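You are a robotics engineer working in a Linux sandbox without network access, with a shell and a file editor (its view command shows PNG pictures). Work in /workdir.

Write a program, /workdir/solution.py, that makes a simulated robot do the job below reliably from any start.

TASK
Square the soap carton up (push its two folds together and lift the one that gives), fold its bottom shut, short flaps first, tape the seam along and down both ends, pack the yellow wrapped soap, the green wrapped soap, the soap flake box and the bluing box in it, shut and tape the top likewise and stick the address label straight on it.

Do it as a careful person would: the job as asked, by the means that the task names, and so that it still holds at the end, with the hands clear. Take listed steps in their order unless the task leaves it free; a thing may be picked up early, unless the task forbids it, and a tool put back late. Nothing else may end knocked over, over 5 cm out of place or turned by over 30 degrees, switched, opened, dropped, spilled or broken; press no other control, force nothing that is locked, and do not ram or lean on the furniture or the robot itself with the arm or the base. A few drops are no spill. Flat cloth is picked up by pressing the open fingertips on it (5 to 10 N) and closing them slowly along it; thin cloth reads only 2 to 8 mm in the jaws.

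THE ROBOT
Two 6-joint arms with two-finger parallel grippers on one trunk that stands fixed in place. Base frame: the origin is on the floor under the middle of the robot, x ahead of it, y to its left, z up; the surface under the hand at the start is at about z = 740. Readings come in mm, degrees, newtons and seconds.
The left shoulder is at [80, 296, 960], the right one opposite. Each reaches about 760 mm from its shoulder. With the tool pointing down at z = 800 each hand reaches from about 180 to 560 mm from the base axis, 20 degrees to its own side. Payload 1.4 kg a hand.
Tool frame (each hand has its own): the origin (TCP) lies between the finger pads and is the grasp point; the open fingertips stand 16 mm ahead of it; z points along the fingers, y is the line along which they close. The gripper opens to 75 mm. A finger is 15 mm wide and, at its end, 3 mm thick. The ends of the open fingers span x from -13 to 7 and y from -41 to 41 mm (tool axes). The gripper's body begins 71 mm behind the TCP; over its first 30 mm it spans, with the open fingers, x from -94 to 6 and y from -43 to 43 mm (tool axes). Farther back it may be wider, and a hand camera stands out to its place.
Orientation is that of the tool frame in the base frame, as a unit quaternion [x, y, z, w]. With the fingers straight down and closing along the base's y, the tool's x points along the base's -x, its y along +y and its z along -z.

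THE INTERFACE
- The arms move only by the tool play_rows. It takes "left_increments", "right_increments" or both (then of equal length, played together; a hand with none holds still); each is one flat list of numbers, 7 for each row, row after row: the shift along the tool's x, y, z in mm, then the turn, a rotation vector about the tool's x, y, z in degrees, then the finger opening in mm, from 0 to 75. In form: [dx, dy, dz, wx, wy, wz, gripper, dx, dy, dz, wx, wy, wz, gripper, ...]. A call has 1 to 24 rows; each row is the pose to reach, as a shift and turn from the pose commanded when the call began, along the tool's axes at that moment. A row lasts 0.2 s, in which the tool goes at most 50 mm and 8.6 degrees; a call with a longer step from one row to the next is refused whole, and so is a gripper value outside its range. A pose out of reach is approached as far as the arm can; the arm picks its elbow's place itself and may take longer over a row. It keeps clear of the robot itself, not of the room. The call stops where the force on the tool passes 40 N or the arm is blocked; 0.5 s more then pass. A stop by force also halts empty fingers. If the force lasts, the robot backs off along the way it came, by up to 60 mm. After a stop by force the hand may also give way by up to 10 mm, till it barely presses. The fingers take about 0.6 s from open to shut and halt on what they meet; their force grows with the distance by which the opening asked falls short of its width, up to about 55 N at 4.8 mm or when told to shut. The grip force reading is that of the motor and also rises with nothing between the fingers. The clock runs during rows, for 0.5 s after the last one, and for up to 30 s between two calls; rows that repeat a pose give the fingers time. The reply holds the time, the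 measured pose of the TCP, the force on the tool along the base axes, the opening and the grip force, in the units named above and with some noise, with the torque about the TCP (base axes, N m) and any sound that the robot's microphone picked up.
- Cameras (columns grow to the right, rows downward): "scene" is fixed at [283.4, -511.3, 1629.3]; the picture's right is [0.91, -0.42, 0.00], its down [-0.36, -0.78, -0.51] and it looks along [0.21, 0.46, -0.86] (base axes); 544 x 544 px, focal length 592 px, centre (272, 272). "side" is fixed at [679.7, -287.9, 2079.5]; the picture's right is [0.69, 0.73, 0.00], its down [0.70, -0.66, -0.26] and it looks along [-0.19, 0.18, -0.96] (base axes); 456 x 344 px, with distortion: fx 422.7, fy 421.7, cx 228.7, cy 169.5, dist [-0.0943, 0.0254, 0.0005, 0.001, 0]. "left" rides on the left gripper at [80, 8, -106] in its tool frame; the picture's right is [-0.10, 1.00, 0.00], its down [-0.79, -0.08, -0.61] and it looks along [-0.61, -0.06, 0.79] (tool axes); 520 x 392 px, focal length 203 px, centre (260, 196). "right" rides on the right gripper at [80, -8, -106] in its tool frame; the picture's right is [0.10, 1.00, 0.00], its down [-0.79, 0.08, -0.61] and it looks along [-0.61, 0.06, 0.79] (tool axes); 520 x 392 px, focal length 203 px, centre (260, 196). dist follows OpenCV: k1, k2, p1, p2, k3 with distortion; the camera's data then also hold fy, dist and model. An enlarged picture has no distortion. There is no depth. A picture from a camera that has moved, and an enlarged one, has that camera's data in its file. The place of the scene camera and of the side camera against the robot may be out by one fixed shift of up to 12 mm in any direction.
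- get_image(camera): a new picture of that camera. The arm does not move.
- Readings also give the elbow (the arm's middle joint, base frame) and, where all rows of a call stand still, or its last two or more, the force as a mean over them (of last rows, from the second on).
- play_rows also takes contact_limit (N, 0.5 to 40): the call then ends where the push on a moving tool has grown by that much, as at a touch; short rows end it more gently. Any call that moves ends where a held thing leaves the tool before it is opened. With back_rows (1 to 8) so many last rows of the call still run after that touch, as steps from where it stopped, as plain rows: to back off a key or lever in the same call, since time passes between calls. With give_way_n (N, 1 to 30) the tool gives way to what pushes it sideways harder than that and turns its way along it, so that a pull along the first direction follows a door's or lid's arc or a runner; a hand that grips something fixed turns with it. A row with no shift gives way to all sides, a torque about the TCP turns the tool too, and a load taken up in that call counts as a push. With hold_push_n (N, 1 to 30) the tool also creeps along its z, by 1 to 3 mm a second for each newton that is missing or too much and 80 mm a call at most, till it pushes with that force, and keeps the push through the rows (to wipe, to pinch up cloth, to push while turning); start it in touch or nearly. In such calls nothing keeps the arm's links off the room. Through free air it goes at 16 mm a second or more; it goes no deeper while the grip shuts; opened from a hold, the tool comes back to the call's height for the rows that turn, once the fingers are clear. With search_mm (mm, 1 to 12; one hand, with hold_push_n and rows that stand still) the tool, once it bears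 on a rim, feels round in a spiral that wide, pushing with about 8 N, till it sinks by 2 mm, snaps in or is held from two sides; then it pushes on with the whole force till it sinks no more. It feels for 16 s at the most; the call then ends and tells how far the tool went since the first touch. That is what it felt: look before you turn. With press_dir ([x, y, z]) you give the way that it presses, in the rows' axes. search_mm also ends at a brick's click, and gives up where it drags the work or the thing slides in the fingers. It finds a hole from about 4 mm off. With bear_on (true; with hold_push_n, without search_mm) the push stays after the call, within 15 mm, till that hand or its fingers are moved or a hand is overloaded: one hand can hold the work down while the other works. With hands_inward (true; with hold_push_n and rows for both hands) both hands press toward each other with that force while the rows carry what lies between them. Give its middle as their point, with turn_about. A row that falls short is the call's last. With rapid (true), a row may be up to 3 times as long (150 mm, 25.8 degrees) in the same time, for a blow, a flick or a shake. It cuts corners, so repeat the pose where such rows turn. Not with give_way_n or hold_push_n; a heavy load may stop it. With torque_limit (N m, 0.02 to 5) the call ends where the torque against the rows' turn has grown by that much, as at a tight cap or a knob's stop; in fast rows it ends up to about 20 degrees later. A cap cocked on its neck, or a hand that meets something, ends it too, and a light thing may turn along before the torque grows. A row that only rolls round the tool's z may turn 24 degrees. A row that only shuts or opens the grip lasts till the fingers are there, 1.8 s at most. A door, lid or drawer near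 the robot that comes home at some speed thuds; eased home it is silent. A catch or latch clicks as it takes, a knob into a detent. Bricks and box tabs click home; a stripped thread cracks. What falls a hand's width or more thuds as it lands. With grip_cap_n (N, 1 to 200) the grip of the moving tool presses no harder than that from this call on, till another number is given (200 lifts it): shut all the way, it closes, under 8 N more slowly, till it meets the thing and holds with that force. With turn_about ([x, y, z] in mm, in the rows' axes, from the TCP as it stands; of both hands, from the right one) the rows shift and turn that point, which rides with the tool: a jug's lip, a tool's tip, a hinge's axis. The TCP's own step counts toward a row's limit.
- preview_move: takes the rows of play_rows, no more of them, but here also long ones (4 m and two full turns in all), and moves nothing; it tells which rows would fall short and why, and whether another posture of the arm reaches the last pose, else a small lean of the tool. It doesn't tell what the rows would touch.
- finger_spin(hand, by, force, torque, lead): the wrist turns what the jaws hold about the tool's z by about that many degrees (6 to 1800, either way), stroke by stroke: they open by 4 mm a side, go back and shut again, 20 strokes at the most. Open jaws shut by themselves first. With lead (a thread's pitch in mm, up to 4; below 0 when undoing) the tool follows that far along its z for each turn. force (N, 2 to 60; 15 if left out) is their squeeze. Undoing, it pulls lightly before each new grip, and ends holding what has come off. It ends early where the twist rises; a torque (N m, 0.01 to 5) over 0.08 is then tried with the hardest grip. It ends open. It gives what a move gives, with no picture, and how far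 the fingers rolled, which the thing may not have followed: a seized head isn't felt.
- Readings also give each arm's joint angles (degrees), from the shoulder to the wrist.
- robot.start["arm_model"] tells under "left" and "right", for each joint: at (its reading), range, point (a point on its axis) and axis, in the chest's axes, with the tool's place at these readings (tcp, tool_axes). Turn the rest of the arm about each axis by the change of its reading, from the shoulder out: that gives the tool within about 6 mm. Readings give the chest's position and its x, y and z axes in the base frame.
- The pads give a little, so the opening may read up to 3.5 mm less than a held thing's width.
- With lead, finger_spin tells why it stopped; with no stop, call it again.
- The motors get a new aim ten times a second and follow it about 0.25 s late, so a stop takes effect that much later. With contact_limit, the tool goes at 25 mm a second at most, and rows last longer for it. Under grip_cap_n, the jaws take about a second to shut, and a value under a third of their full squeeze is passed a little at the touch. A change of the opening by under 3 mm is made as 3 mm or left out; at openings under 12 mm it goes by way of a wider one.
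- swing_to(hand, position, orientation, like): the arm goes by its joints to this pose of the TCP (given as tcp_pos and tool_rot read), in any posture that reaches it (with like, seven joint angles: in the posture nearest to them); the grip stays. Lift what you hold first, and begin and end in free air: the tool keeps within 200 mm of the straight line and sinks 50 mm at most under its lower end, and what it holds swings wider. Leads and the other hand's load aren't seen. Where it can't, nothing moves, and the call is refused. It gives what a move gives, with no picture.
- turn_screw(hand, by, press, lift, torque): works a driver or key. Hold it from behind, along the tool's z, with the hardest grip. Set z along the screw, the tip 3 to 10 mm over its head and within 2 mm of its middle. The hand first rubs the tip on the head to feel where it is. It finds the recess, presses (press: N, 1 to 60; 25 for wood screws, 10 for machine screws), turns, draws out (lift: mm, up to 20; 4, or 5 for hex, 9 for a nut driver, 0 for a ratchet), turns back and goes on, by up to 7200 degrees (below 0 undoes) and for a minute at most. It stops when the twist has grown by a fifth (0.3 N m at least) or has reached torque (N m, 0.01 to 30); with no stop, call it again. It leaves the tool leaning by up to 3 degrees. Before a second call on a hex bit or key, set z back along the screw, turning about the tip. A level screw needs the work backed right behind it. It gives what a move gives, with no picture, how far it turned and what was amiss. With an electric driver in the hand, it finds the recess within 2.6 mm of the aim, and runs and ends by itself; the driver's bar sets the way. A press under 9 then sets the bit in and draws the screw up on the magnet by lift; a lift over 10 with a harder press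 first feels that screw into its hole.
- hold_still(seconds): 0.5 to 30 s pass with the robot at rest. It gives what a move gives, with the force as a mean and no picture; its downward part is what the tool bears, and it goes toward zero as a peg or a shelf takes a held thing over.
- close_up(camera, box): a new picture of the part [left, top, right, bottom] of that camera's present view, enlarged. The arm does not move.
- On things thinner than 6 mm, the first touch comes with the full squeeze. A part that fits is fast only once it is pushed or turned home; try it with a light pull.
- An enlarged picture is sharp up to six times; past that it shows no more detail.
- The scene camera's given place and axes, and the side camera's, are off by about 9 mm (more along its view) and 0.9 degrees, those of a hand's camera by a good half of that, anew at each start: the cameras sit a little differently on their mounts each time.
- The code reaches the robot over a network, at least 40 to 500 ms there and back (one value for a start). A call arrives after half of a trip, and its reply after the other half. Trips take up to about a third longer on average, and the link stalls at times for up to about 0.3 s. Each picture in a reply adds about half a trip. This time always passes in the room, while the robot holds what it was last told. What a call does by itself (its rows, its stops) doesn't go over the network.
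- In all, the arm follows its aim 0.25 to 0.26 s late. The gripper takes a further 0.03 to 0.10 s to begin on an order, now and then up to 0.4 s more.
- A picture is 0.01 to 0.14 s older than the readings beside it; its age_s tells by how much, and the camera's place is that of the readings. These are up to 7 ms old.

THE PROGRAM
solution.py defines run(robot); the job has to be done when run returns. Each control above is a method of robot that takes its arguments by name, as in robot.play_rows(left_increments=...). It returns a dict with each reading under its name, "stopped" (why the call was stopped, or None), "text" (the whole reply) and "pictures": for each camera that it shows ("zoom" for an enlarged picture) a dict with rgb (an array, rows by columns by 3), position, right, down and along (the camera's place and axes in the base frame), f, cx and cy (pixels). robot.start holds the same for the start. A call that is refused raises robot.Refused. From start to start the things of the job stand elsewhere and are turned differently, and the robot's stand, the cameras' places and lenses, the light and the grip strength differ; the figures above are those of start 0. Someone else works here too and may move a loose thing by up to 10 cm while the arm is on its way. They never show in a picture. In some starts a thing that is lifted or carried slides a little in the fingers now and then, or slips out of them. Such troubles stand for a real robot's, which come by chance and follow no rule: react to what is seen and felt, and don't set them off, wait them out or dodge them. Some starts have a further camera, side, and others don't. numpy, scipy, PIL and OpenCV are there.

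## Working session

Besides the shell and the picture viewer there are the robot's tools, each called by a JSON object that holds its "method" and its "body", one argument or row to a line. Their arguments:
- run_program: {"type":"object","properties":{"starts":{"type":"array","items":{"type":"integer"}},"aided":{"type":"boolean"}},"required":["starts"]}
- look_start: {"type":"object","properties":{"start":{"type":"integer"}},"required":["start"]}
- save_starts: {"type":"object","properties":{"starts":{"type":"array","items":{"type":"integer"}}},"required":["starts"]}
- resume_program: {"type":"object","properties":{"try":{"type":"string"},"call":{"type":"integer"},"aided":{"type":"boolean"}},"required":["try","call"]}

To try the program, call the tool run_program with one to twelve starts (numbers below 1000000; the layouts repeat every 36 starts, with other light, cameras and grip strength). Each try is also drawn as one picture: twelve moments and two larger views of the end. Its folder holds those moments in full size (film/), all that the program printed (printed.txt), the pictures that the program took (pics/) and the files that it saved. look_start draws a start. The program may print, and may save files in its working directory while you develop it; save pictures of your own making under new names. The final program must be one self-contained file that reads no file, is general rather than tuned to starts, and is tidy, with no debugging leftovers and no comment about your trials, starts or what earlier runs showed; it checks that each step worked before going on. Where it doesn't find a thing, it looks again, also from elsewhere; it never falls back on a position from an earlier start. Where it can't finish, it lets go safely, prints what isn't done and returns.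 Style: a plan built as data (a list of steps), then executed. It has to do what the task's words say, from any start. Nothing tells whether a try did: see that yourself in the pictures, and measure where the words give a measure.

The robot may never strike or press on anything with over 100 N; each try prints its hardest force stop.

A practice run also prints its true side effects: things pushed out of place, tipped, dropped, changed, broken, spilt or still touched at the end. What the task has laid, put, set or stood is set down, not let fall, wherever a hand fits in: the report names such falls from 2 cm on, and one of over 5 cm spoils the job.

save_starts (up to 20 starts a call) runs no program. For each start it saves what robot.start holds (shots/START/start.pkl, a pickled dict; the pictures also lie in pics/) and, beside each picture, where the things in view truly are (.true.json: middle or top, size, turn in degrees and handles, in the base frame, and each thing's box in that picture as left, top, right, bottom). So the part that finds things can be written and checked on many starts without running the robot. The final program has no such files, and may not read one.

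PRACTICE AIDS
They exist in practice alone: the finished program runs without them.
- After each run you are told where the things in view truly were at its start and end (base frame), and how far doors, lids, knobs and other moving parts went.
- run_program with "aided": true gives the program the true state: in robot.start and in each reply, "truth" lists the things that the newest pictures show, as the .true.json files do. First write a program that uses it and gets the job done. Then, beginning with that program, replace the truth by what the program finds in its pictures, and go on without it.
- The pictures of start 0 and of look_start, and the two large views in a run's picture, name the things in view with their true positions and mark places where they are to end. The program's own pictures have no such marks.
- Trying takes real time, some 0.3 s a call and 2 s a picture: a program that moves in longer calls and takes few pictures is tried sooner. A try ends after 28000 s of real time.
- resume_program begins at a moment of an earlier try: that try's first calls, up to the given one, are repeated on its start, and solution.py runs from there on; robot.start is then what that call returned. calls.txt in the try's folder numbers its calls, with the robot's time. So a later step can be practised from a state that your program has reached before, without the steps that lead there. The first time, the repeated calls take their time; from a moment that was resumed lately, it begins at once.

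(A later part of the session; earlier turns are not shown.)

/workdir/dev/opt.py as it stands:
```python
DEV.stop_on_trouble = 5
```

```bash
cd /workdir; cat src/o_tape.py src/p_label.py; cat dev/cache.out
```

```text
# ---------------------------------------------------------------- taping

FOR_TAPING = gun_grasp(178, 10, True)


def gun_strain(job, gun, grasp):
    lifted = gun.shifted(55 * UP)
    return worst([Stance({"right": p}, openings={"right": 52}) for p in (gun @ grasp, (gun @ grasp).backed(70), lifted @ grasp)],
                 job.obstacles("gun"))


def bearing(job, gun, force=(0, 0, 0)):
    """The pose to command so that the held gun stands at a pose, its roller pushing with a force."""
    grasp = job.holding["right"][1]
    pose = pushing("right", gun @ grasp, GUN_WEIGHT * UP, grasp.inv()(GUN_MIDDLE))
    return pushing("right", pose, force, grasp.inv().p)


def rolled(gun, roll):
    """The gun turned about its handle, and how high it then has to be lifted to rest on its edge."""
    return gun @ Pose((0, HANDLE_Y, 0), rx(roll)) @ Pose((0, -HANDLE_Y, 0)), 82 * abs(sin(roll)) * UP


def find_gun_again(job):
    """Whether the gun is still about where it was."""
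    expected = job.gun
    pose = see_close(job, gun_model(), expected @ Pose(ROLL), 380, "right")
    job.gun = pose @ Pose(-ROLL) if pose else search(job, find_gun, "tape gun")
    return pose and np.dot(job.gun.gap(expected), (1, 2)) < 25


def take_gun(job, grasp, roll=0.0):
    rig = job.rig
    job.travel({"right": (rolled(job.gun, roll)[0] @ grasp).backed(70)}, {"right": 52}, rest=2)
    if not find_gun_again(job):
        raise Trouble("the tape gun has been moved")
    gun, lift = rolled(job.gun, roll)
    close_in(rig, "right", gun @ grasp, 42)
    along, _, height = gun.inv()(rig.pose("right").p)
    rig.set_grip("right", 30, rest=1, grip_cap_n=200)
    rig.go("right", rig.aim["right"].shifted(lift / 2), grip=0, rest=4)
    if not 17 < rig.opening("right") < 29:
        raise Trouble("the fingers missed the tape gun's handle")
    job.take_up("right", "gun", Pose((along, HANDLE_Y, height), grasp.R), GUN_BALLS)


def release_gun(job, gun, roll=0.0):
    rig, pose = job.rig, rolled(gun, roll)[0] @ job.holding["right"][1]
    rig.go("right", pose.shifted(rolled(gun, roll)[1] / 2 - UP), step=10, rest=1)
    rig.set_grip("right", 52, may_stop=True)
    job.let_be("right", gun)
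    rig.go("right", pose.backed(75), step=25)


def lay_gun(job, gun):
    job.travel({"right": bearing(job, gun.shifted(50 * UP))})
    job.rig.go("right", bearing(job, gun.shifted(8 * UP)), step=12)
    release_gun(job, gun)


def shift_gun(job, goal, slack=0.0):
    """Slides the gun to the goal, give or take the slack; where it lies far out, the hand leans and tips it."""
    middle = Pose(GUN_MIDDLE)

    def eased(x):
        dx, dy, yaw = slack * np.tanh(x[4:])
        return goal @ middle @ Pose((dx, dy, 0), rz(0.75 * yaw)) @ middle.inv()

    def stances(x):
        return [Stance({"right": (rolled(gun, roll)[0] @ gun_grasp(*x[:2], False)).backed(back)}, openings={"right": 52})
                for gun, roll in ((job.gun, x[2]), (eased(x), x[3])) for back in (0, 70)]

    x, left = tune(stances, (232, 10, 0, 0, 0, 0, 0), (5, 12, 4, 2, 0.5, 0.5, 0.5), job.obstacles("gun"))
    log('  shift gun', x, round(left, 1), np.array(job.gun.gap(goal)))  # DEV
    take_gun(job, gun_grasp(*x[:2], False), x[2])
    first, last = (Pose.shifted(*rolled(gun, roll)) @ middle for gun, roll in ((job.gun, x[2]), (eased(x), x[3])))
    way = [first.towards(last, k) @ middle.inv() @ job.holding["right"][1] for k in np.linspace(0, 1, 6)]
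    job.rig.go("right", *[pose.shifted(3 * UP) for pose in way], step=15, spin=6, rest=1)
    job.rig.settle("right", way[-1].shifted(UP), within=3, tries=2)
    release_gun(job, eased(x), x[3])


def handy_gun_pose(job, near):
    """The nearest pose in which the gun lies free and can be held as taping needs."""
    middle, others, best = Pose(GUN_MIDDLE), job.obstacles("gun") + working_zone(job.work), (np.inf, None)
    changes = itertools.product(range(-140, 41, 20), range(-60, 161, 20), range(-12, 67, 6))
    for cost, x, y, yaw in sorted((math.hypot(x, y) / 25 + abs(yaw) / 12, x, y, yaw) for x, y, yaw in changes):
        if cost > best[0]:
            break
        gun = (near @ middle @ Pose(R=rz(yaw))).shifted((x, y, 0)) @ middle.inv()
        if job.rig.room("right", gun @ FOR_TAPING) < 0 or not job.table.holds(gun([ROLL, (-225, HANDLE_Y, 0)]), 10).all():
            continue
        crowded = max(0, 15 - clearances(placed(gun, GUN_BALLS), others).min())
        best = min(best, (cost + gun_strain(job, gun, FOR_TAPING) + crowded, gun), key=lambda option: option[0])
    if not best[1]:
        raise Trouble("no place to take the tape gun from")
    return best[1]


def ready_gun(job):
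    for _ in range(3):
        if gun_strain(job, job.gun, FOR_TAPING) < 10:
            return
        shift_gun(job, handy_gun_pose(job, job.gun))
        find_gun_again(job)
    raise Trouble("the tape gun does not come to lie within reach")


def return_gun(job):
    for attempt in range(3):
        far, turned = (job.gun @ Pose(GUN_MIDDLE)).gap(job.gun_home @ Pose(GUN_MIDDLE))
        log('  gun from home', round(far), round(turned))  # DEV
        if far < (38 if attempt else 25) and turned < (23 if attempt else 15):
            return
        shift_gun(job, job.gun_home, 22 / (1 + attempt / 2))
        find_gun_again(job)
    raise Trouble("the tape gun is not back in its place")


def far_hold(box, x, gap=0.0):
    """The closed left hand on the far flap, out of the gun's way."""
    return touching(leaning(box, *x[1:]), box((66, 105 * np.tanh(x[0] / 105), LONG_HINGE + BOARD / 2)), UP, gap)


def far_hold_plan(job):
    box = job.carton.pose
    guns = [gun_at(box, *place) for place in ((40, 12, 85), (123, 12, 46), (136, -56, 42), (165, -30, 46))]

    def stances(x):
        return [Stance({"left": far_hold(box, x), "right": gun @ FOR_TAPING}, carton_blocks(box, SHUT), {"right": 22},
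                       placed(gun, GUN_BALLS)) for gun in guns]

    x, left = tune(stances, (60, 40, 40, -60), (60, 25, 25, 40), job.obstacles("carton", "gun"))
    log('  far hold', x, round(left, 1))  # DEV
    return functools.partial(far_hold, box, x)


def run_tape(job, across, hold):
    """Rolls the tape up the right end, along the seam and down the left end, and cuts it.
    The left hand keeps the flaps down: across the seam at first, then on the far flap."""
    rig, box, top, steep, low = job.rig, job.carton.pose, -3.0, 86, 42

    def gun(along, height, rise, push=0.0, press=0.0):
        return bearing(job, gun_at(box, along, top + height, rise), box.R @ vec(0, push, -press))

    def roller():
        return (box.inv() @ rig.pose("right") @ job.holding["right"][1].inv()).p - (0, 0, LONG_HINGE + BOARD / 2)

    def holding(pose, push, press):
        return pushing("left", pose, box.R @ vec(0, push, -press))

    job.travel({"right": gun(-165, -45, steep)}, rest=1)
    dev_gun(job, 'ready')  # DEV
    rig.go("right", gun(-160, -54, steep), gun(-140, -54, steep), step=15)
    rig.both([{"right": gun(-135, -54, steep, 6), "left": holding(across, -2.5, 12)}], step=10, rest=1)
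    right_end = roller()[1]
    dev_gun(job, 'wall')  # DEV
    rig.go("right", gun(right_end, -18, steep, 6), step=10)
    rig.heard.clear()
    rig.go("right", gun(right_end, 18, steep, 4.5), step=5)
    dev_gun(job, 'over')  # DEV
    rig.both([{"right": gun(right_end + 23, 24, steep), "left": holding(across, 0, 12)}], step=10)
    rig.go("right", gun(right_end + 25, 12, steep, 0.5, 5), step=8)
    dev_gun(job, 'down')  # DEV
    rig.go("right", gun(-25, 12, 90, 0.5, 5), step=14)
    top += roller()[2] - ROLLER
    dev_gun(job, 'mid')  # DEV
    rig.go("left", across.shifted(25 * UP), step=25)
    job.travel({"left": hold(25)}, {"left": 0})
    rig.go("left", hold(), holding(hold(), 0, 9), step=12, rest=1)
    rig.go("right", gun(40, 12, 85, 0.5, 5), gun(112, 12, 48, 0.5, 5), step=14)
    dev_gun(job, 'end')  # DEV
    left_end = right_end + 2 * (HALF_LENGTH + BOARD / 2 + ROLLER) - 1
    for landing in (-8, -14):
        rig.go("right", gun(left_end + 4, 12, low, 0.5, 4), gun(left_end + 15, 8, low, 0, 2), step=6)
        dev_gun(job, 'drop')  # DEV
        rig.go("right", gun(left_end + 14, landing - 2, low), gun(left_end + 4, landing, low), step=8)
        dev_gun(job, 'off')  # DEV
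        rig.both([{"right": gun(left_end, landing, low, -5.5), "left": holding(hold(), 2, 9)}], step=8, rest=1)
        dev_gun(job, 'wall2')  # DEV
        rig.go("right", gun(left_end, -40, low, -5.5), step=10)
        dev_gun(job, 'half')  # DEV
        if roller()[2] < -24:
            break
    whole = "rip" in rig.heard and "snap" not in rig.heard
    rig.go("right", gun(left_end, -60, low, -5.5), step=10, rest=1)
    dev_gun(job, 'bottom')  # DEV
    rig.both([{"right": gun(left_end + 8, -58, low), "left": holding(hold(), 0, 9)}], step=15)
    rig.go("right", gun(left_end + 25, -50, 55), step=15)
    rig.go("left", hold(20), hold(20).shifted(box.R @ vec(45, 0, 45)), step=25)
    rig.go("right", gun(left_end + 45, 20, 55), gun(165, 65, 80), gun(60, 70, 90), step=25)
    dev_gun(job, 'cut')  # DEV
    return whole


def tape_shows(job):
    """Whether tape is seen all along the seam and well down both ends, more orange or shinier than the card beside it."""
    top, wall = LONG_HINGE + BOARD / 2, HALF_LENGTH + BOARD / 2
    spots = [(y, top) for y in np.linspace(-105, 105, 8)] + [(side * wall, top - depth) for side in (-1, 1) for depth in (14, 32)]
    points = job.carton.pose([[(x, y, z) for x in (-45, -9, 0, 9, 45)] for y, z in spots])
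    views, contrasts = job.rig.look_at(job.carton.pose.p, 380), []
    for view in views:
        logs = np.log(view.sample(cv2.blur(view.rgb, (3, 3)), points) + 8.0)
        excess = np.median(logs[:, 1:4], axis=1) - logs[:, [0, 4]].mean(1)
        contrast = np.maximum(excess[:, 0] - excess[:, 2], excess[:, 0])
        behind = hidden(view.pose.p, points.reshape(-1, 3), job.carton.blocks()).reshape(points.shape[:2])
        contrasts.append(np.where((view.sees(points) & ~behind).all(1), contrast, -np.inf))
    log('  tape', *['%s %s' % (v.camera[0], np.round(100 * np.maximum(c, -0.99)).astype(int)) for v, c in zip(views, contrasts)])  # DEV
    keep(job, 'tape', views, job.carton.model(), job.carton.pose, 380)  # DEV
    best = np.max(contrasts, axis=0)
    return ((best > 0.12) | np.isinf(best)).all()


def tape(job):
    ready_gun(job)
    across, hold = press_flaps_shut(job), far_hold_plan(job)
    take_gun(job, FOR_TAPING)
    rest = job.gun
    job.rig.go("right", bearing(job, rest.shifted(60 * UP)), step=20)
    unbroken = run_tape(job, across, hold)
    job.pressing = False
    lay_gun(job, rest)
    stand_back(job)
    see_carton(job, reach=32, swing=10)
    if not (tape_shows(job) and unbroken):
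        raise Trouble("the tape does not run the whole way")

# ---------------------------------------------------------------- the label

LABEL_PLACE = Pose((-40, 5, LONG_HINGE + BOARD / 2), rz(-90))


def label_grasp(tilt, depth=16):
    """The left hand on the label's free end, in the label's frame."""
    axes = tool_axes((cos(tilt), 0, -sin(tilt)), (0, 1, 0))
    return Pose(vec(depth - LABEL[0] / 2, 0, 0) - axes @ vec(0, 0, 16), axes)


def take_label(job):
    rig, grasp = job.rig, label_grasp(25)
    for _ in range(3):
        expected = job.feeder
        job.travel({"left": expected @ Pose((-55, 0, 18)) @ grasp}, {"left": 22}, rest=2)
        pose = see_close(job, label_model(), expected, 180, "left")
        job.feeder = pose or search(job, find_label, "label")
        if pose and np.dot(pose.gap(expected), (1, 1)) < 18:
            break
    else:
        raise Trouble("the label does not stay in place")
    for back, step in ((25, 15), (0, 8)):
        pose = job.feeder @ Pose((-back, 0, 0)) @ grasp
        rig.go("left", pose, step=step, rest=1)
        rig.settle("left", pose)
    rig.set_grip("left", 0, rest=4, grip_cap_n=200)
    st(rig, 'label grip')  # DEV
    offset = job.feeder.inv()(rig.pose("left").p) - grasp.p
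    rig.go("left", *[job.feeder @ Pose((-back, 0, up)) @ grasp for back, up in ((10, 10), (25, 25), (40, 45), (50, 80))], step=8)
    st(rig, 'label off')  # DEV
    if rig.opening("left") < 0.15:
        raise Trouble("the fingers missed the label")
    balls = np.array([(x, y, (-57 - x) / 3, 14) for x in (-20, 15, 48) for y in (-26, 0, 26)])
    job.take_up("left", "label", grasp.shifted(offset * (1, 1, 0)), balls)


def stick_label(job):
    """The left hand lays the label's far end on the carton, the right presses it on, and then all of it."""
    rig = job.rig
    if "left" not in job.holding:
        take_label(job)
    offset = Pose(job.holding["left"][1].p - label_grasp(25).p)

    def laying(tilt, forth, up):
        return job.carton.pose @ LABEL_PLACE @ Pose((forth, 0, up)) @ offset @ label_grasp(tilt)

    def finger(along, gap=0.0, across=0.0):
        box = job.carton.pose
        return touching(leaning(box, -25, -22, -60), (box @ LABEL_PLACE)((along, across, 0)), UP, gap)

    def press(along, across=0.0):
        rig.go("right", finger(along, 20, across), finger(along, 0, across),
               pushing("right", finger(along, 0, across), -6 * UP), step=13, rest=2)

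    approach(job, lambda: ({"left": laying(10, 8, 85), "right": finger(110, 60)}, None), {"right": 0})
    rig.go("left", laying(10, 8, 62), step=12, rest=1)
    rig.settle("left", laying(10, 8, 62), within=1)
    lag = Pose(rig.aim["left"].p - rig.pose("left").p)
    rig.go("left", *[lag @ laying(*place) for place in ((10, 7, 38), (20, 3, 22), (30, 0, 6))], step=7, rest=1)
    press(42)
    rig.set_grip("left", 14, rest=2, may_stop=True)
    job.let_be("left", None)
    rig.go("left", laying(30, -15, 6), step=5)
    rig.go("left", laying(30, -40, 8), laying(30, -75, 45), step=15)
    for along in (14, -14, -43):
        rig.go("right", rig.pose("right").shifted(10 * UP), step=14)
        press(along)
    rig.go("right", finger(-43, 30), finger(20, 80), step=20)


def check_label(job):
    stand_back(job)
    see_carton(job)
    goal = job.carton.pose @ LABEL_PLACE
    model = Model([Block(Pose(), LABEL)], 10)
    model.add_spots("white", 1.0, np.linspace(-50, 50, 8), (-33, 33), [0.2])
    pose, match = best_fit(job.rig.look_at(goal.p, 260), model, [goal], 140, 32, 30)
    log('label on carton', goal.inv()(pose.p), goal.gap(pose), match)  # DEV
    if match < THING_MATCH or goal.gap(pose)[1] > 8:
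        raise Trouble("the label does not lie straight on the carton")
```

```bash
cd /workdir; ./mk dev/opt.py; cat dev/cache.out; wc -l dev/dbg.py; cat dev/dbg.py
```

```text
22:33:16
161 dev/dbg.py

# ---- dev helpers
import pickle, time, os, glob, traceback
np.set_printoptions(linewidth=200, suppress=True, precision=1)
LOG = open('log.txt', 'w')
T0 = time.time()
class DEV: now = 0; mine = Pose(); truth = {}; last = 99; stop_on_trouble = 2; troubles = 0; n = 0; notes = True; calls = 0
def log(*a): print(*a, file=LOG, flush=True)
def st(rig, tag=''):
    for h in HANDS:
        P = rig.pose(h); Aim = rig.aim[h]
        log(' ', tag, h[0], 't=%.0f' % rig.reply['time_s'], 'p', P.p, 'err', P.p - Aim.p, turn_of(P.R @ Aim.R.T), 'F', np.array(rig.reply[h + '_ft_force']), 'op', rig.opening(h), 'room %.0f' % rig.room(h, Aim))
def dev_lag(rig, h):
    lag = rig.told[h].gap(rig.read(h))[0]
    if lag > 53: log('   LAG', h[0], '%.0f' % lag, 'F %.1f' % np.linalg.norm(rig.reply[h + '_ft_force']), [f.name for f in traceback.extract_stack() if f.name not in ('follow', 'go', 'both', 'dev_lag')][-1])
def dump(name, x): pickle.dump(x, open(name, 'wb'))
def plain(v): return dict(rgb=v.rgb, camera=v.camera, f=v.f, centre=v.centre, told=(v.told.p, v.told.R), pose=(v.pose.p, v.pose.R), free=v.free, cast=v.cast, joints=getattr(v, 'joints', None))
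def unplain(d):
    v = View.__new__(View); v.cast = np.zeros(3); v.__dict__.update(d); v.told = Pose(*d['told']); v.pose = Pose(*d['pose']); return v
class Spy:
    def __init__(self, robot):
        self._robot = robot; self.start = robot.start; self.Refused = robot.Refused; self.note(robot.start)
    def note(self, r):
        DEV.now = r.get('time_s', DEV.now)
        if not r.get('pictures'): return
        T = r.get('truth') or []
        if isinstance(T, dict): T = T.get('things', T)
        for t in T:
            name = t['name'].replace('soap carton ', '')
            key = (name, tuple(np.round(np.array(t['centre']) / 25))) if name == 'wrapped soap' else (name,)
            DEV.truth[key] = dict(t, name=name, t=DEV.now)
    def __getattr__(self, name):
        def call(**k):
            r = getattr(self._robot, name)(**k); self.note(r); DEV.calls += 1
            return r
        return call
def fresh(age=6.0):
    D = {}
    for t in sorted(DEV.truth.values(), key=lambda t: -t['t']):
        if t['t'] > DEV.now - age:
            t = dict(t); name = t['name']
            if 'centre' in t: t['centre'] = DEV.mine(t['centre'])
            if 'axis' in t: t['axis'] = DEV.mine.R @ t['axis']
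            if 'yaw' in t: t['yaw'] = t['yaw'] + heading(DEV.mine.R[:, 0])
            while name in D: name += "'"
            D[name] = t
    return D
def wall_angle(D):
    a = [t['now'] if 'back' not in k else 180 - t['now'] for k, t in D.items() if k.endswith('wall')]
    return a[0] if a else None
def box_of(D):
    us = [-np.array(t['axis']) for k, t in D.items() if k.endswith('wall')]
    sg = {'front bottom flap': 1, 'front top flap': -1, 'back bottom flap': -1, 'back top flap': 1}
    vs = [s * np.array(D[k]['axis']) for k, s in sg.items() if k in D]
    if not us or not vs: return None
    u = unit(np.mean(us, 0)); v = unit(np.mean(vs, 0)); v = unit(v - u * (u @ v)); R = np.column_stack([u, v, np.cross(u, v)])
    a = wall_angle(D); d = R @ vec(0, -cos(a), sin(a)); n = R @ vec(0, sin(a), cos(a)); w = R[:, 2]
    offs = {'soap carton': -85 * d - 1.75 * w, 'back wall': 85 * d + 1.75 * w, 'left wall': 120 * v + 1.75 * n, 'right wall': -120 * v - 1.75 * n}
    return Pose(np.mean([np.array(D[k]['centre']) - o for k, o in offs.items() if k in D], 0), R)
def carton_truth(D=None):
    D = D or fresh(); K = box_of(D)
    fl = {''.join(w[0] for w in k.split()[:2]): round(t['now']) for k, t in sorted(D.items()) if 'flap' in k and "'" not in k and abs(t['now']) > 1}
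    if K is None: return None, 'no truth %s' % fl if fl else ''
    return K, 'TRUE %s yaw %.1f top %s walls %s %s' % (K.p, heading(K.R[:, 1]) - 90, np.round(K.R[:, 0] * 100).astype(int), wall_angle(D), fl)
def overlay(v, model, pose, size, out=300):
    m = np.array(model.marks); m = m[~hidden(pose.inv()(v.pose.p), m[:, :3], model.blocks)]
    c = v.project(pose(m[:, :3].mean(0))) if len(m) else v.centre; r = size / 2 * v.f / np.linalg.norm(pose.p - v.pose.p); k = out / 2 / r
    im = cv2.warpAffine(v.rgb, np.array([[k, 0, out / 2 - k * c[0]], [0, k, out / 2 - k * c[1]]]), (out, out), flags=cv2.INTER_CUBIC)
    for u, x in zip((v.project(pose(m[:, :3])) - c) * k + out / 2, m):
        if abs(u).max() < 2000: cv2.circle(im, tuple(int(round(a)) for a in u), 1, (0, 255, 255) if x[6] < 0 else (255, 255, 255) if x[7] > 0 else (0, 0, 0), -1)
    return im
def keep(job, kind, views, model, pose, size, **more):
    DEV.n += 1; name = 'v%04d_%s' % (job.rig.reply['time_s'], kind)
    if views:
        cv2.imwrite(name + '.png', np.hstack([overlay(v, model, pose, size) for v in views[:3]])[..., ::-1])
        pdump(name + '.pkl', dict(views=[plain(v) for v in views], pose=pose, truth=fresh(), obstacles=job.obstacles('carton')[len(job.clutter):], **more))
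    return name
def nearest(D, names, p):
    c = [t for t in D.values() if t['name'] in names]
    return min(c, key=lambda t: np.linalg.norm(t['centre'] - p)) if c else None
GOOD_NAMES = ('wrapped soap', 'soap flake box', 'bluing box')
def dev_survey(job, views):
    D = fresh(999); pairs = []
    for p, names in [(g.pose.p, GOOD_NAMES) for g in job.goods.values()] + [(job.feeder.p, ('address label',)), (job.gun((-141.5, 50.5, 0)), ('red tape gun',)), (job.carton.front().p, ('soap carton',))]:
        t = nearest(D, names, p)
        if t and np.linalg.norm((t['centre'] - p)[:2]) < 25: pairs.append((t['centre'][:2], p[:2]))
    log('  table', job.table.near, job.table.left, 'carton', job.carton.front().p, '%.1f' % heading(job.carton.front().R[:, 0]), 'gun', job.gun.p, '%.0f' % heading(job.gun.R[:, 0]), 'label', job.feeder.p, {k[:5]: g.pose.p[:2].round().tolist() for k, g in job.goods.items()})
    if len(pairs) > 2:
        a, b = map(np.array, zip(*pairs)); ca, cb = a.mean(0), b.mean(0); A, B = a - ca, b - cb
        ang = math.degrees(math.atan2((A[:, 0] * B[:, 1] - A[:, 1] * B[:, 0]).sum(), (A * B).sum()))
        DEV.mine = Pose(np.r_[cb, 0] - rz(ang) @ np.r_[ca, 0], rz(ang))
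        log('  frame', DEV.mine.p, '%.2f' % ang, 'resid', np.linalg.norm(DEV.mine(np.c_[a, 0 * a[:, 0]])[:, :2] - b, axis=1))
def dev_carton(job, views, seen, match, flaps):
    name = keep(job, 'carton', views, seen.model(), seen.pose, 480, before=job.carton, seen=seen, flaps=flaps)
    K, text = carton_truth(); yaw = heading(seen.pose.R[:, 1]) - 90
    err = 'err %s %.1f' % (seen.pose.p - K.p, wrap(yaw - heading(K.R[:, 1]) + 90)) if K else ''
    log('  %s m=%.2f' % (name, match), ''.join(v.camera[0] for v in views), seen.pose.p, '%.1f' % yaw, 'moved %.0f %.1f' % job.carton.pose.gap(seen.pose), 'wall %.0f' % seen.wall if seen.lies() else '', {f: int(seen.upper[f]) for f in flaps} or '', err, text)
def dev_thing(job, views, model, guess, pose, match):
    size = 2.2 * np.linalg.norm(model.marks[:, :3], axis=1).max() + 40
    name = keep(job, 'thing', views, model, pose, size, guess=guess, marks=model.marks, blocks=model.blocks, spacing=model.spacing, carton=job.carton); D = fresh(); err = ''
    if size > 350: P, names, yaw0 = pose @ Pose(-ROLL) @ Pose((-141.5, 50.5, 0)), ('red tape gun',), 0
    elif size > 220: P, names, yaw0 = pose, ('address label',), 90
    else: P, names, yaw0 = pose, GOOD_NAMES, 0
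    t = nearest(D, names, P.p)
    if t: err = '%s err %s %.1f tilt %s' % (t['name'], P.p - t['centre'], wrap(heading(P.R[:, 0]) - t['yaw'] - yaw0, 180), t.get('tilt'))
    log('  %s m=%.2f' % (name, match), ''.join(v.camera[0] for v in views), pose.p, 'moved %.0f %.1f' % guess.gap(pose), err)
def dev_shot(job, size=520):
    if DEV.notes and job.carton: job.rig.look_at(job.carton.pose.p, size, ('scene',)); return True
def dev_note(job, tag):
    st(job.rig, tag)
    if dev_shot(job): log('   ', tag, carton_truth(fresh(0.5))[1])
def dev_gun(job, tag):
    rig = job.rig; box = job.carton.pose; G = box.inv() @ rig.pose('right') @ job.holding['right'][1].inv()
    text = ''
    if tag in ('ready', 'mid', 'bottom', 'cut') and dev_shot(job, 600):
        t = fresh(0.5).get('red tape gun'); text = carton_truth(fresh(0.5))[1]
        if t: text = 'gun err %s ' % (G((-141.5, 50.5, 0)) - box.inv()(t['centre'])) + text
    log('  gun', tag, 't=%.0f' % rig.reply['time_s'], G.p - (0, 0, 52.25), 'op', rig.opening('right'), ''.join(w[0] for w in rig.heard), text.split(' top ')[0])
class _P(pickle.Pickler):
    def persistent_id(self, o):
        if isinstance(o, type) and globals().get(o.__name__) is o and o.__name__ not in ('Rotation',): return ('c', o.__name__)
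        if o is self.robot: return ('r',)
class _U(pickle.Unpickler):
    def persistent_load(self, pid): return globals()[pid[1]] if pid[0] == 'c' else self.robot
def pdump(name, x, robot=_P):
    with open(name, 'wb') as f:
        p = _P(f, 4); p.robot = robot; p.dump(x)
def pload(name, robot=0):
    u = _U(open(name, 'rb')); u.robot = robot; return u.load()
def dev_done(job, number, what):
    rig = job.rig; rig.wait(0.5); r = rig.reply
    pdump('/workdir/dev/ck/%.2f_%d_%d.pkl' % (r['time_s'], r['left_tcp_pos'][0], r['right_tcp_pos'][0]), (what, job, DEV.mine, DEV.calls), rig.robot)
    log('DONE', number, what, 'call', DEV.calls, 't=%.1f real %.0f cpu %.0f' % (r['time_s'], time.time() - T0, time.process_time()))
def dev_start(job):
    robot = Spy(job.rig.robot); job.rig.robot = robot; r = robot.start; DEV.now = r['time_s']
    if r['time_s'] < 1: return job, 0
    def far(f):
        t, a, b = map(float, os.path.basename(f)[:-4].split('_'))
        return 5 * abs(t - r['time_s']) + abs(a - r['left_tcp_pos'][0]) + abs(b - r['right_tcp_pos'][0]) - os.path.getmtime(f) * 1e-9
    f = min(glob.glob('/workdir/dev/ck/*.pkl'), key=far); what, old, DEV.mine, DEV.calls = pload(f, robot); log('RESTORED', what, f)
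    job.__dict__.update(old.__dict__); job.rig.reply = r
    return job, [p[0] for p in PLAN].index(what) + 1
def dev_step(job, number, first, what):
    if first <= number <= DEV.last: log('---', number, what); return True
class Enough(BaseException): pass
def dev_trouble(job, what, trouble):
    log('TROUBLE', what, trouble, [(f.name, f.lineno) for f in traceback.extract_tb(trouble.__traceback__)][1:]); st(job.rig)
    try: dev_shot(job, 800)
    except Exception: pass
    DEV.troubles += 1
    if DEV.troubles >= DEV.stop_on_trouble: raise Enough()
_Rig_init = Rig.__init__
def _init(self, robot):
    if 'scene' not in robot.start.get('pictures', {}): robot = type('R', (), dict(start=dict(robot.start, pictures={'scene': dict(rgb=np.zeros((8, 8, 3), np.uint8), f=1, cx=1, cy=1, position=(0, 0, 0), right=(1, 0, 0), down=(0, 1, 0), along=(0, 0, 1))}), real=robot))
    _Rig_init(self, robot); self.robot = getattr(robot, 'real', robot) if isinstance(robot, type) else robot
Rig.__init__ = _init
_run = run
def run(robot):
    try: _run(robot)
    except Enough: print('dev: stopped')
    except Exception: log(traceback.format_exc()); raise
```

{"method": "run_program", "body": {
  "starts": [76,77,78,79],
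  "aided": true
}}

```text
start 76: the program ran to its end; ended at 1011 s after 512 calls; force stops 0; side effects: none; picture: runs/071_start76/film.png
truly, at the start (base frame, mm): soap carton middle [467.0, -282.0, 742.0], turned -104.0 degrees; wrapped soap middle [413.0, 116.0, 759.0], turned -110.0 degrees; soap carton inside top [424.0, -271.0, 828.0], turned -104.0 degrees; wrapped soap middle [374.0, 16.0, 759.0], turned -169.0 degrees; soap flake box middle [605.0, -86.0, 759.0], turned -107.0 degrees; bluing box middle [490.0, -41.0, 756.0], turned -126.0 degrees; address label middle [560.0, 103.0, 815.0], turned -59.0 degrees; soap carton front bottom flap middle [376.0, -259.0, 742.0], turned to 0.0 degrees (shut 90.0, open 0.0); soap carton left bottom flap middle [389.0, -226.0, 749.0], turned to 0.0 degrees (shut 90.0, open 0.0); soap carton back bottom flap middle [334.0, -424.0, 752.0], turned to 0.0 degrees (shut 90.0, open 0.0); soap carton left wall middle [476.0, -248.0, 749.0], turned to 2.0 degrees (shut 90.0, open 0.0); soap carton back wall middle [425.0, -447.0, 752.0], turned to 178.0 degrees (shut 90.0, open 0.0); soap carton left top flap middle [563.0, -271.0, 749.0], turned to 0.0 degrees (shut 90.0, open 0.0); soap carton front top flap middle [558.0, -306.0, 742.0], turned to 0.0 degrees (shut 90.0, open 0.0); soap carton back top flap middle [516.0, -470.0, 752.0], turned to 0.0 degrees (shut 90.0, open 0.0); label feeder middle [582.0, 117.0, 777.0], turned -59.0 degrees
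truly, at the end (base frame, mm): soap carton middle [500.0, -149.0, 792.0], turned -55.0 degrees; wrapped soap middle [474.0, -198.0, 766.0], turned 127.0 degrees; soap carton inside top [429.0, -199.0, 748.0], turned -55.0 degrees; wrapped soap middle [413.0, -238.0, 765.0], turned -54.0 degrees; soap flake box middle [644.0, -104.0, 759.0], turned -103.0 degrees; bluing box middle [363.0, 162.0, 756.0], turned 179.0 degrees; address label middle [560.0, 103.0, 815.0], turned -59.0 degrees; soap carton back top flap middle [361.0, -253.0, 886.0], turned to 0.5 degrees (shut 90.0, open 0.0); soap carton right top flap middle [500.0, -301.0, 882.0], turned to 0.0 degrees (shut 90.0, open 0.0); soap carton front top flap middle [500.0, -149.0, 886.0], turned to 0.3 degrees (shut 90.0, open 0.0); soap carton front bottom flap middle [465.0, -174.0, 742.0], turned to 90.3 degrees (shut 90.0, open 0.0); soap carton left top flap middle [361.0, -102.0, 882.0], turned to 1.5 degrees (shut 90.0, open 0.0); soap carton back wall middle [361.0, -253.0, 792.0], turned to 92.1 degrees (shut 90.0, open 0.0); soap carton right wall middle [500.0, -301.0, 792.0], turned to 87.9 degrees (shut 90.0, open 0.0); label feeder middle [582.0, 117.0, 777.0], turned -59.0 degrees; soap carton right bottom flap middle [474.0, -267.0, 746.0], turned to 90.0 degrees (shut 90.0, open 0.0)
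truly, parts that move: soap carton front bottom flap turns from 90 (shut) to 0 (open) degrees: 0 at the start, -1.5 to 90.6 on the way, 90.3 at the end; soap carton left bottom flap turns from 90 (shut) to 0 (open) degrees: 0 at the start, 0 to 172 on the way, 99 at the end; soap carton back bottom flap turns from 90 (shut) to 0 (open) degrees: 0 at the start, -1.4 to 90.6 on the way, 90.2 at the end; soap carton left wall turns from 90 (shut) to 0 (open) degrees: 2 at the start, 2 to 133.5 on the way, 87.9 at the end; soap carton back wall turns from 90 (shut) to 0 (open) degrees: 178 at the start, 46.5 to 178 on the way, 92.1 at the end; soap carton left top flap turns from 90 (shut) to 0 (open) degrees: 0 at the start, 0 to 2.2 on the way, 1.5 at the end; soap carton front top flap turns from 90 (shut) to 0 (open) degrees: 0 at the start, -1.4 to 1.5 on the way, 0.3 at the end; soap carton back top flap turns from 90 (shut) to 0 (open) degrees: 0 at the start, 0 to 4.5 on the way, 0.5 at the end
make room: stopped: stopped in row 4 (left hand): the held thing left the tool; the commanded pose is now the measured one
make room: stopped: stopped in row 4 (left hand): the held thing left the tool; the commanded pose is now the measured one
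tape the bottom: the tape does not run the whole way
pack the green wrapped soap: stopped: stopped in row 1 (right hand): the held thing left the tool; the commanded pose is now the measured one
pack the soap flake box: the fingers missed the soap flake box
dev: stopped

start 77: the program ran to its end; ended at 1302 s after 708 calls; force stops 0; side effects: none; picture: runs/071_start77/film.png
truly, at the start (base frame, mm): soap carton middle [398.0, -97.0, 742.0], turned -80.0 degrees; wrapped soap middle [404.0, 139.0, 759.0], turned 104.0 degrees; soap carton inside top [354.0, -105.0, 828.0], turned -80.0 degrees; wrapped soap middle [416.0, 257.0, 759.0], turned 43.0 degrees; soap flake box middle [559.0, 122.0, 759.0], turned -104.0 degrees; bluing box middle [561.0, 279.0, 756.0], turned -131.0 degrees; address label middle [655.0, 236.0, 815.0], turned -86.0 degrees; soap carton left bottom flap middle [303.0, -78.0, 749.0], turned to 0.0 degrees (shut 90.0, open 0.0); soap carton front bottom flap middle [305.0, -113.0, 742.0], turned to 0.0 degrees (shut 90.0, open 0.0); soap carton left wall middle [392.0, -62.0, 749.0], turned to 2.0 degrees (shut 90.0, open 0.0); soap carton left top flap middle [481.0, -47.0, 749.0], turned to 0.0 degrees (shut 90.0, open 0.0); soap carton back bottom flap middle [334.0, -280.0, 752.0], turned to 0.0 degrees (shut 90.0, open 0.0); soap carton front top flap middle [490.0, -81.0, 742.0], turned to 0.0 degrees (shut 90.0, open 0.0); soap carton back wall middle [427.0, -265.0, 752.0], turned to 178.0 degrees (shut 90.0, open 0.0); label feeder middle [681.0, 238.0, 777.0], turned -86.0 degrees; soap carton back top flap middle [519.0, -249.0, 752.0], turned to 0.0 degrees (shut 90.0, open 0.0)
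truly, at the end (base frame, mm): wrapped soap middle [490.0, -155.0, 765.0], turned -51.0 degrees; soap carton inside top [442.0, -163.0, 748.0], turned -53.0 degrees; wrapped soap middle [423.0, -199.0, 765.0], turned 128.0 degrees; soap flake box middle [484.0, -154.0, 803.0], turned 125.0 degrees; bluing box middle [426.0, -198.0, 800.0], turned -51.0 degrees; address label middle [412.0, -189.0, 845.0], turned -143.0 degrees; soap carton back wall middle [377.0, -220.0, 792.0], turned to 92.2 degrees (shut 90.0, open 0.0); soap carton back top flap middle [411.0, -194.0, 843.0], turned to 90.0 degrees (shut 90.0, open 0.0); soap carton right top flap middle [490.0, -229.0, 839.0], turned to 89.7 degrees (shut 90.0, open 0.0); soap carton back bottom flap middle [411.0, -194.0, 742.0], turned to 90.0 degrees (shut 90.0, open 0.0); soap carton left top flap middle [397.0, -101.0, 828.0], turned to 104.8 degrees (shut 90.0, open 0.0); soap carton right wall middle [517.0, -263.0, 792.0], turned to 87.8 degrees (shut 90.0, open 0.0); soap carton left wall middle [371.0, -68.0, 792.0], turned to 87.8 degrees (shut 90.0, open 0.0); soap carton front top flap middle [477.0, -137.0, 843.0], turned to 89.9 degrees (shut 90.0, open 0.0); soap carton left bottom flap middle [398.0, -101.0, 752.0], turned to 97.9 degrees (shut 90.0, open 0.0); red tape gun middle [507.0, -506.0, 769.0], turned 14.0 degrees
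truly, parts that move: soap carton left bottom flap turns from 90 (shut) to 0 (open) degrees: 0 at the start, 0 to 172 on the way, 97.9 at the end; soap carton front bottom flap turns from 90 (shut) to 0 (open) degrees: 0 at the start, -1.1 to 90.6 on the way, 90 at the end; soap carton left wall turns from 90 (shut) to 0 (open) degrees: 2 at the start, 2 to 135 on the way, 87.8 at the end; soap carton left top flap turns from 90 (shut) to 0 (open) degrees: 0 at the start, 0 to 172 on the way, 104.8 at the end; soap carton back bottom flap turns from 90 (shut) to 0 (open) degrees: 0 at the start, 0 to 90.5 on the way, 90 at the end; soap carton front top flap turns from 90 (shut) to 0 (open) degrees: 0 at the start, -1.7 to 90 on the way, 89.9 at the end; soap carton back wall turns from 90 (shut) to 0 (open) degrees: 178 at the start, 45 to 178 on the way, 92.2 at the end; soap carton back top flap turns from 90 (shut) to 0 (open) degrees: 0 at the start, -1.2 to 90.3 on the way, 90 at the end
tape the bottom: the tape does not run the whole way
turn it upright: the carton has slipped from the fingers
The carton is packed, taped and labelled.

start 78: the program ran to its end; ended at 1178 s after 661 calls; force stops 0; side effects: none; picture: runs/071_start78/film.png
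truly, at the start (base frame, mm): soap carton middle [493.0, -252.0, 742.0], turned -102.0 degrees; wrapped soap middle [338.0, -44.0, 759.0], turned 151.0 degrees; soap carton inside top [449.0, -243.0, 828.0], turned -102.0 degrees; wrapped soap middle [338.0, 106.0, 759.0], turned 179.0 degrees; soap flake box middle [475.0, -60.0, 759.0], turned 0.0 degrees; bluing box middle [508.0, 17.0, 756.0], turned 97.0 degrees; address label middle [595.0, -5.0, 815.0], turned -90.0 degrees; soap carton left bottom flap middle [412.0, -199.0, 749.0], turned to 0.0 degrees (shut 90.0, open 0.0); soap carton front bottom flap middle [401.0, -233.0, 742.0], turned to 0.0 degrees (shut 90.0, open 0.0); soap carton left wall middle [500.0, -217.0, 749.0], turned to 2.0 degrees (shut 90.0, open 0.0); soap carton back bottom flap middle [367.0, -399.0, 752.0], turned to 0.0 degrees (shut 90.0, open 0.0); label feeder middle [621.0, -5.0, 777.0], turned -90.0 degrees; soap carton right bottom flap middle [364.0, -434.0, 745.0], turned to -0.0 degrees (shut 90.0, open 0.0); soap carton back wall middle [459.0, -418.0, 752.0], turned to 178.0 degrees (shut 90.0, open 0.0); soap carton left top flap middle [588.0, -235.0, 749.0], turned to 0.0 degrees (shut 90.0, open 0.0); soap carton front top flap middle [585.0, -270.0, 742.0], turned to 0.0 degrees (shut 90.0, open 0.0)
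truly, at the end (base frame, mm): soap carton middle [470.0, -147.0, 792.0], turned -47.0 degrees; wrapped soap middle [444.0, -197.0, 765.0], turned 133.0 degrees; wrapped soap middle [393.0, -244.0, 765.0], turned 132.0 degrees; soap flake box middle [447.0, -195.0, 803.0], turned 133.0 degrees; bluing box middle [391.0, -241.0, 800.0], turned -48.0 degrees; address label middle [374.0, -235.0, 845.0], turned -137.0 degrees; soap carton back top flap middle [375.0, -238.0, 843.0], turned to 89.9 degrees (shut 90.0, open 0.0); soap carton back wall middle [344.0, -267.0, 792.0], turned to 90.7 degrees (shut 90.0, open 0.0); soap carton right top flap middle [460.0, -265.0, 839.0], turned to 89.7 degrees (shut 90.0, open 0.0); soap carton left top flap middle [352.0, -148.0, 828.0], turned to 104.7 degrees (shut 90.0, open 0.0); soap carton back bottom flap middle [375.0, -238.0, 742.0], turned to 90.0 degrees (shut 90.0, open 0.0); soap carton front top flap middle [438.0, -177.0, 843.0], turned to 90.0 degrees (shut 90.0, open 0.0); soap carton right wall middle [489.0, -297.0, 792.0], turned to 89.3 degrees (shut 90.0, open 0.0); soap carton left wall middle [323.0, -118.0, 792.0], turned to 89.3 degrees (shut 90.0, open 0.0); soap carton left bottom flap middle [353.0, -149.0, 751.0], turned to 97.8 degrees (shut 90.0, open 0.0); soap carton front bottom flap middle [438.0, -177.0, 742.0], turned to 90.0 degrees (shut 90.0, open 0.0)
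truly, parts that move: soap carton left bottom flap turns from 90 (shut) to 0 (open) degrees: 0 at the start, 0 to 172 on the way, 97.8 at the end; soap carton front bottom flap turns from 90 (shut) to 0 (open) degrees: 0 at the start, 0 to 90.9 on the way, 90 at the end; soap carton left wall turns from 90 (shut) to 0 (open) degrees: 2 at the start, 2 to 135 on the way, 89.3 at the end; soap carton back bottom flap turns from 90 (shut) to 0 (open) degrees: 0 at the start, -2.1 to 90.8 on the way, 90 at the end; soap carton right bottom flap turns from 90 (shut) to 0 (open) degrees: -0 at the start, -0 to 172 on the way, 89.7 at the end; soap carton back wall turns from 90 (shut) to 0 (open) degrees: 178 at the start, 45 to 178 on the way, 90.7 at the end; soap carton left top flap turns from 90 (shut) to 0 (open) degrees: 0 at the start, 0 to 172 on the way, 104.7 at the end; soap carton front top flap turns from 90 (shut) to 0 (open) degrees: 0 at the start, -4 to 90.3 on the way, 90 at the end
pack the bluing box: the fingers missed the bluing box
stick the label on: the fingers missed the label
stick the label on: the fingers missed the label
The carton is packed, taped and labelled.

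start 79: the program ran to its end; ended at 1091 s after 591 calls; force stops 0; side effects: none; picture: runs/071_start79/film.png
truly, at the start (base frame, mm): soap carton middle [367.0, -94.0, 742.0], turned -91.0 degrees; wrapped soap middle [325.0, 135.0, 759.0], turned 41.0 degrees; soap carton inside top [323.0, -94.0, 828.0], turned -91.0 degrees; wrapped soap middle [497.0, 246.0, 759.0], turned -30.0 degrees; soap flake box middle [499.0, 103.0, 759.0], turned 35.0 degrees; bluing box middle [317.0, 284.0, 756.0], turned -174.0 degrees; address label middle [635.0, 187.0, 815.0], turned -94.0 degrees; soap carton left bottom flap middle [278.0, -58.0, 749.0], turned to 0.0 degrees (shut 90.0, open 0.0); soap carton left wall middle [368.0, -59.0, 749.0], turned to 2.0 degrees (shut 90.0, open 0.0); soap carton front bottom flap middle [273.0, -93.0, 742.0], turned to 0.0 degrees (shut 90.0, open 0.0); soap carton left top flap middle [457.0, -60.0, 749.0], turned to 0.0 degrees (shut 90.0, open 0.0); soap carton front top flap middle [461.0, -95.0, 742.0], turned to 0.0 degrees (shut 90.0, open 0.0); soap carton back bottom flap middle [271.0, -263.0, 752.0], turned to 0.0 degrees (shut 90.0, open 0.0); soap carton back wall middle [365.0, -264.0, 752.0], turned to 178.0 degrees (shut 90.0, open 0.0); soap carton back top flap middle [459.0, -265.0, 752.0], turned to 0.0 degrees (shut 90.0, open 0.0); label feeder middle [661.0, 185.0, 777.0], turned -94.0 degrees
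truly, at the end (base frame, mm): soap carton middle [492.0, -143.0, 792.0], turned -53.0 degrees; wrapped soap middle [461.0, -187.0, 765.0], turned 127.0 degrees; wrapped soap middle [404.0, -230.0, 765.0], turned 126.0 degrees; soap flake box middle [465.0, -188.0, 803.0], turned 125.0 degrees; bluing box middle [404.0, -226.0, 800.0], turned -53.0 degrees; address label middle [391.0, -220.0, 845.0], turned -143.0 degrees; soap carton back wall middle [354.0, -248.0, 792.0], turned to 90.4 degrees (shut 90.0, open 0.0); soap carton back top flap middle [388.0, -222.0, 843.0], turned to 90.2 degrees (shut 90.0, open 0.0); soap carton right top flap middle [470.0, -258.0, 839.0], turned to 89.9 degrees (shut 90.0, open 0.0); soap carton back bottom flap middle [388.0, -222.0, 742.0], turned to 90.0 degrees (shut 90.0, open 0.0); soap carton left top flap middle [375.0, -131.0, 828.0], turned to 105.0 degrees (shut 90.0, open 0.0); soap carton right wall middle [496.0, -293.0, 792.0], turned to 89.6 degrees (shut 90.0, open 0.0); soap carton front top flap middle [458.0, -169.0, 843.0], turned to 90.1 degrees (shut 90.0, open 0.0); soap carton left wall middle [350.0, -98.0, 792.0], turned to 89.6 degrees (shut 90.0, open 0.0); soap carton left bottom flap middle [376.0, -132.0, 752.0], turned to 97.9 degrees (shut 90.0, open 0.0); soap carton front bottom flap middle [458.0, -169.0, 742.0], turned to 90.0 degrees (shut 90.0, open 0.0)
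truly, parts that move: soap carton left bottom flap turns from 90 (shut) to 0 (open) degrees: 0 at the start, 0 to 172 on the way, 97.9 at the end; soap carton left wall turns from 90 (shut) to 0 (open) degrees: 2 at the start, 2 to 135 on the way, 89.6 at the end; soap carton front bottom flap turns from 90 (shut) to 0 (open) degrees: 0 at the start, -0.5 to 91 on the way, 90 at the end; soap carton left top flap turns from 90 (shut) to 0 (open) degrees: 0 at the start, 0 to 172 on the way, 105 at the end; soap carton front top flap turns from 90 (shut) to 0 (open) degrees: 0 at the start, -1.3 to 90.3 on the way, 90.1 at the end; soap carton back bottom flap turns from 90 (shut) to 0 (open) degrees: 0 at the start, -0.4 to 90.9 on the way, 90 at the end; soap carton back wall turns from 90 (shut) to 0 (open) degrees: 178 at the start, 45 to 178 on the way, 90.4 at the end; soap carton back top flap turns from 90 (shut) to 0 (open) degrees: 0 at the start, -0.7 to 90.3 on the way, 90.2 at the end
The carton is packed, taped and labelled.
```

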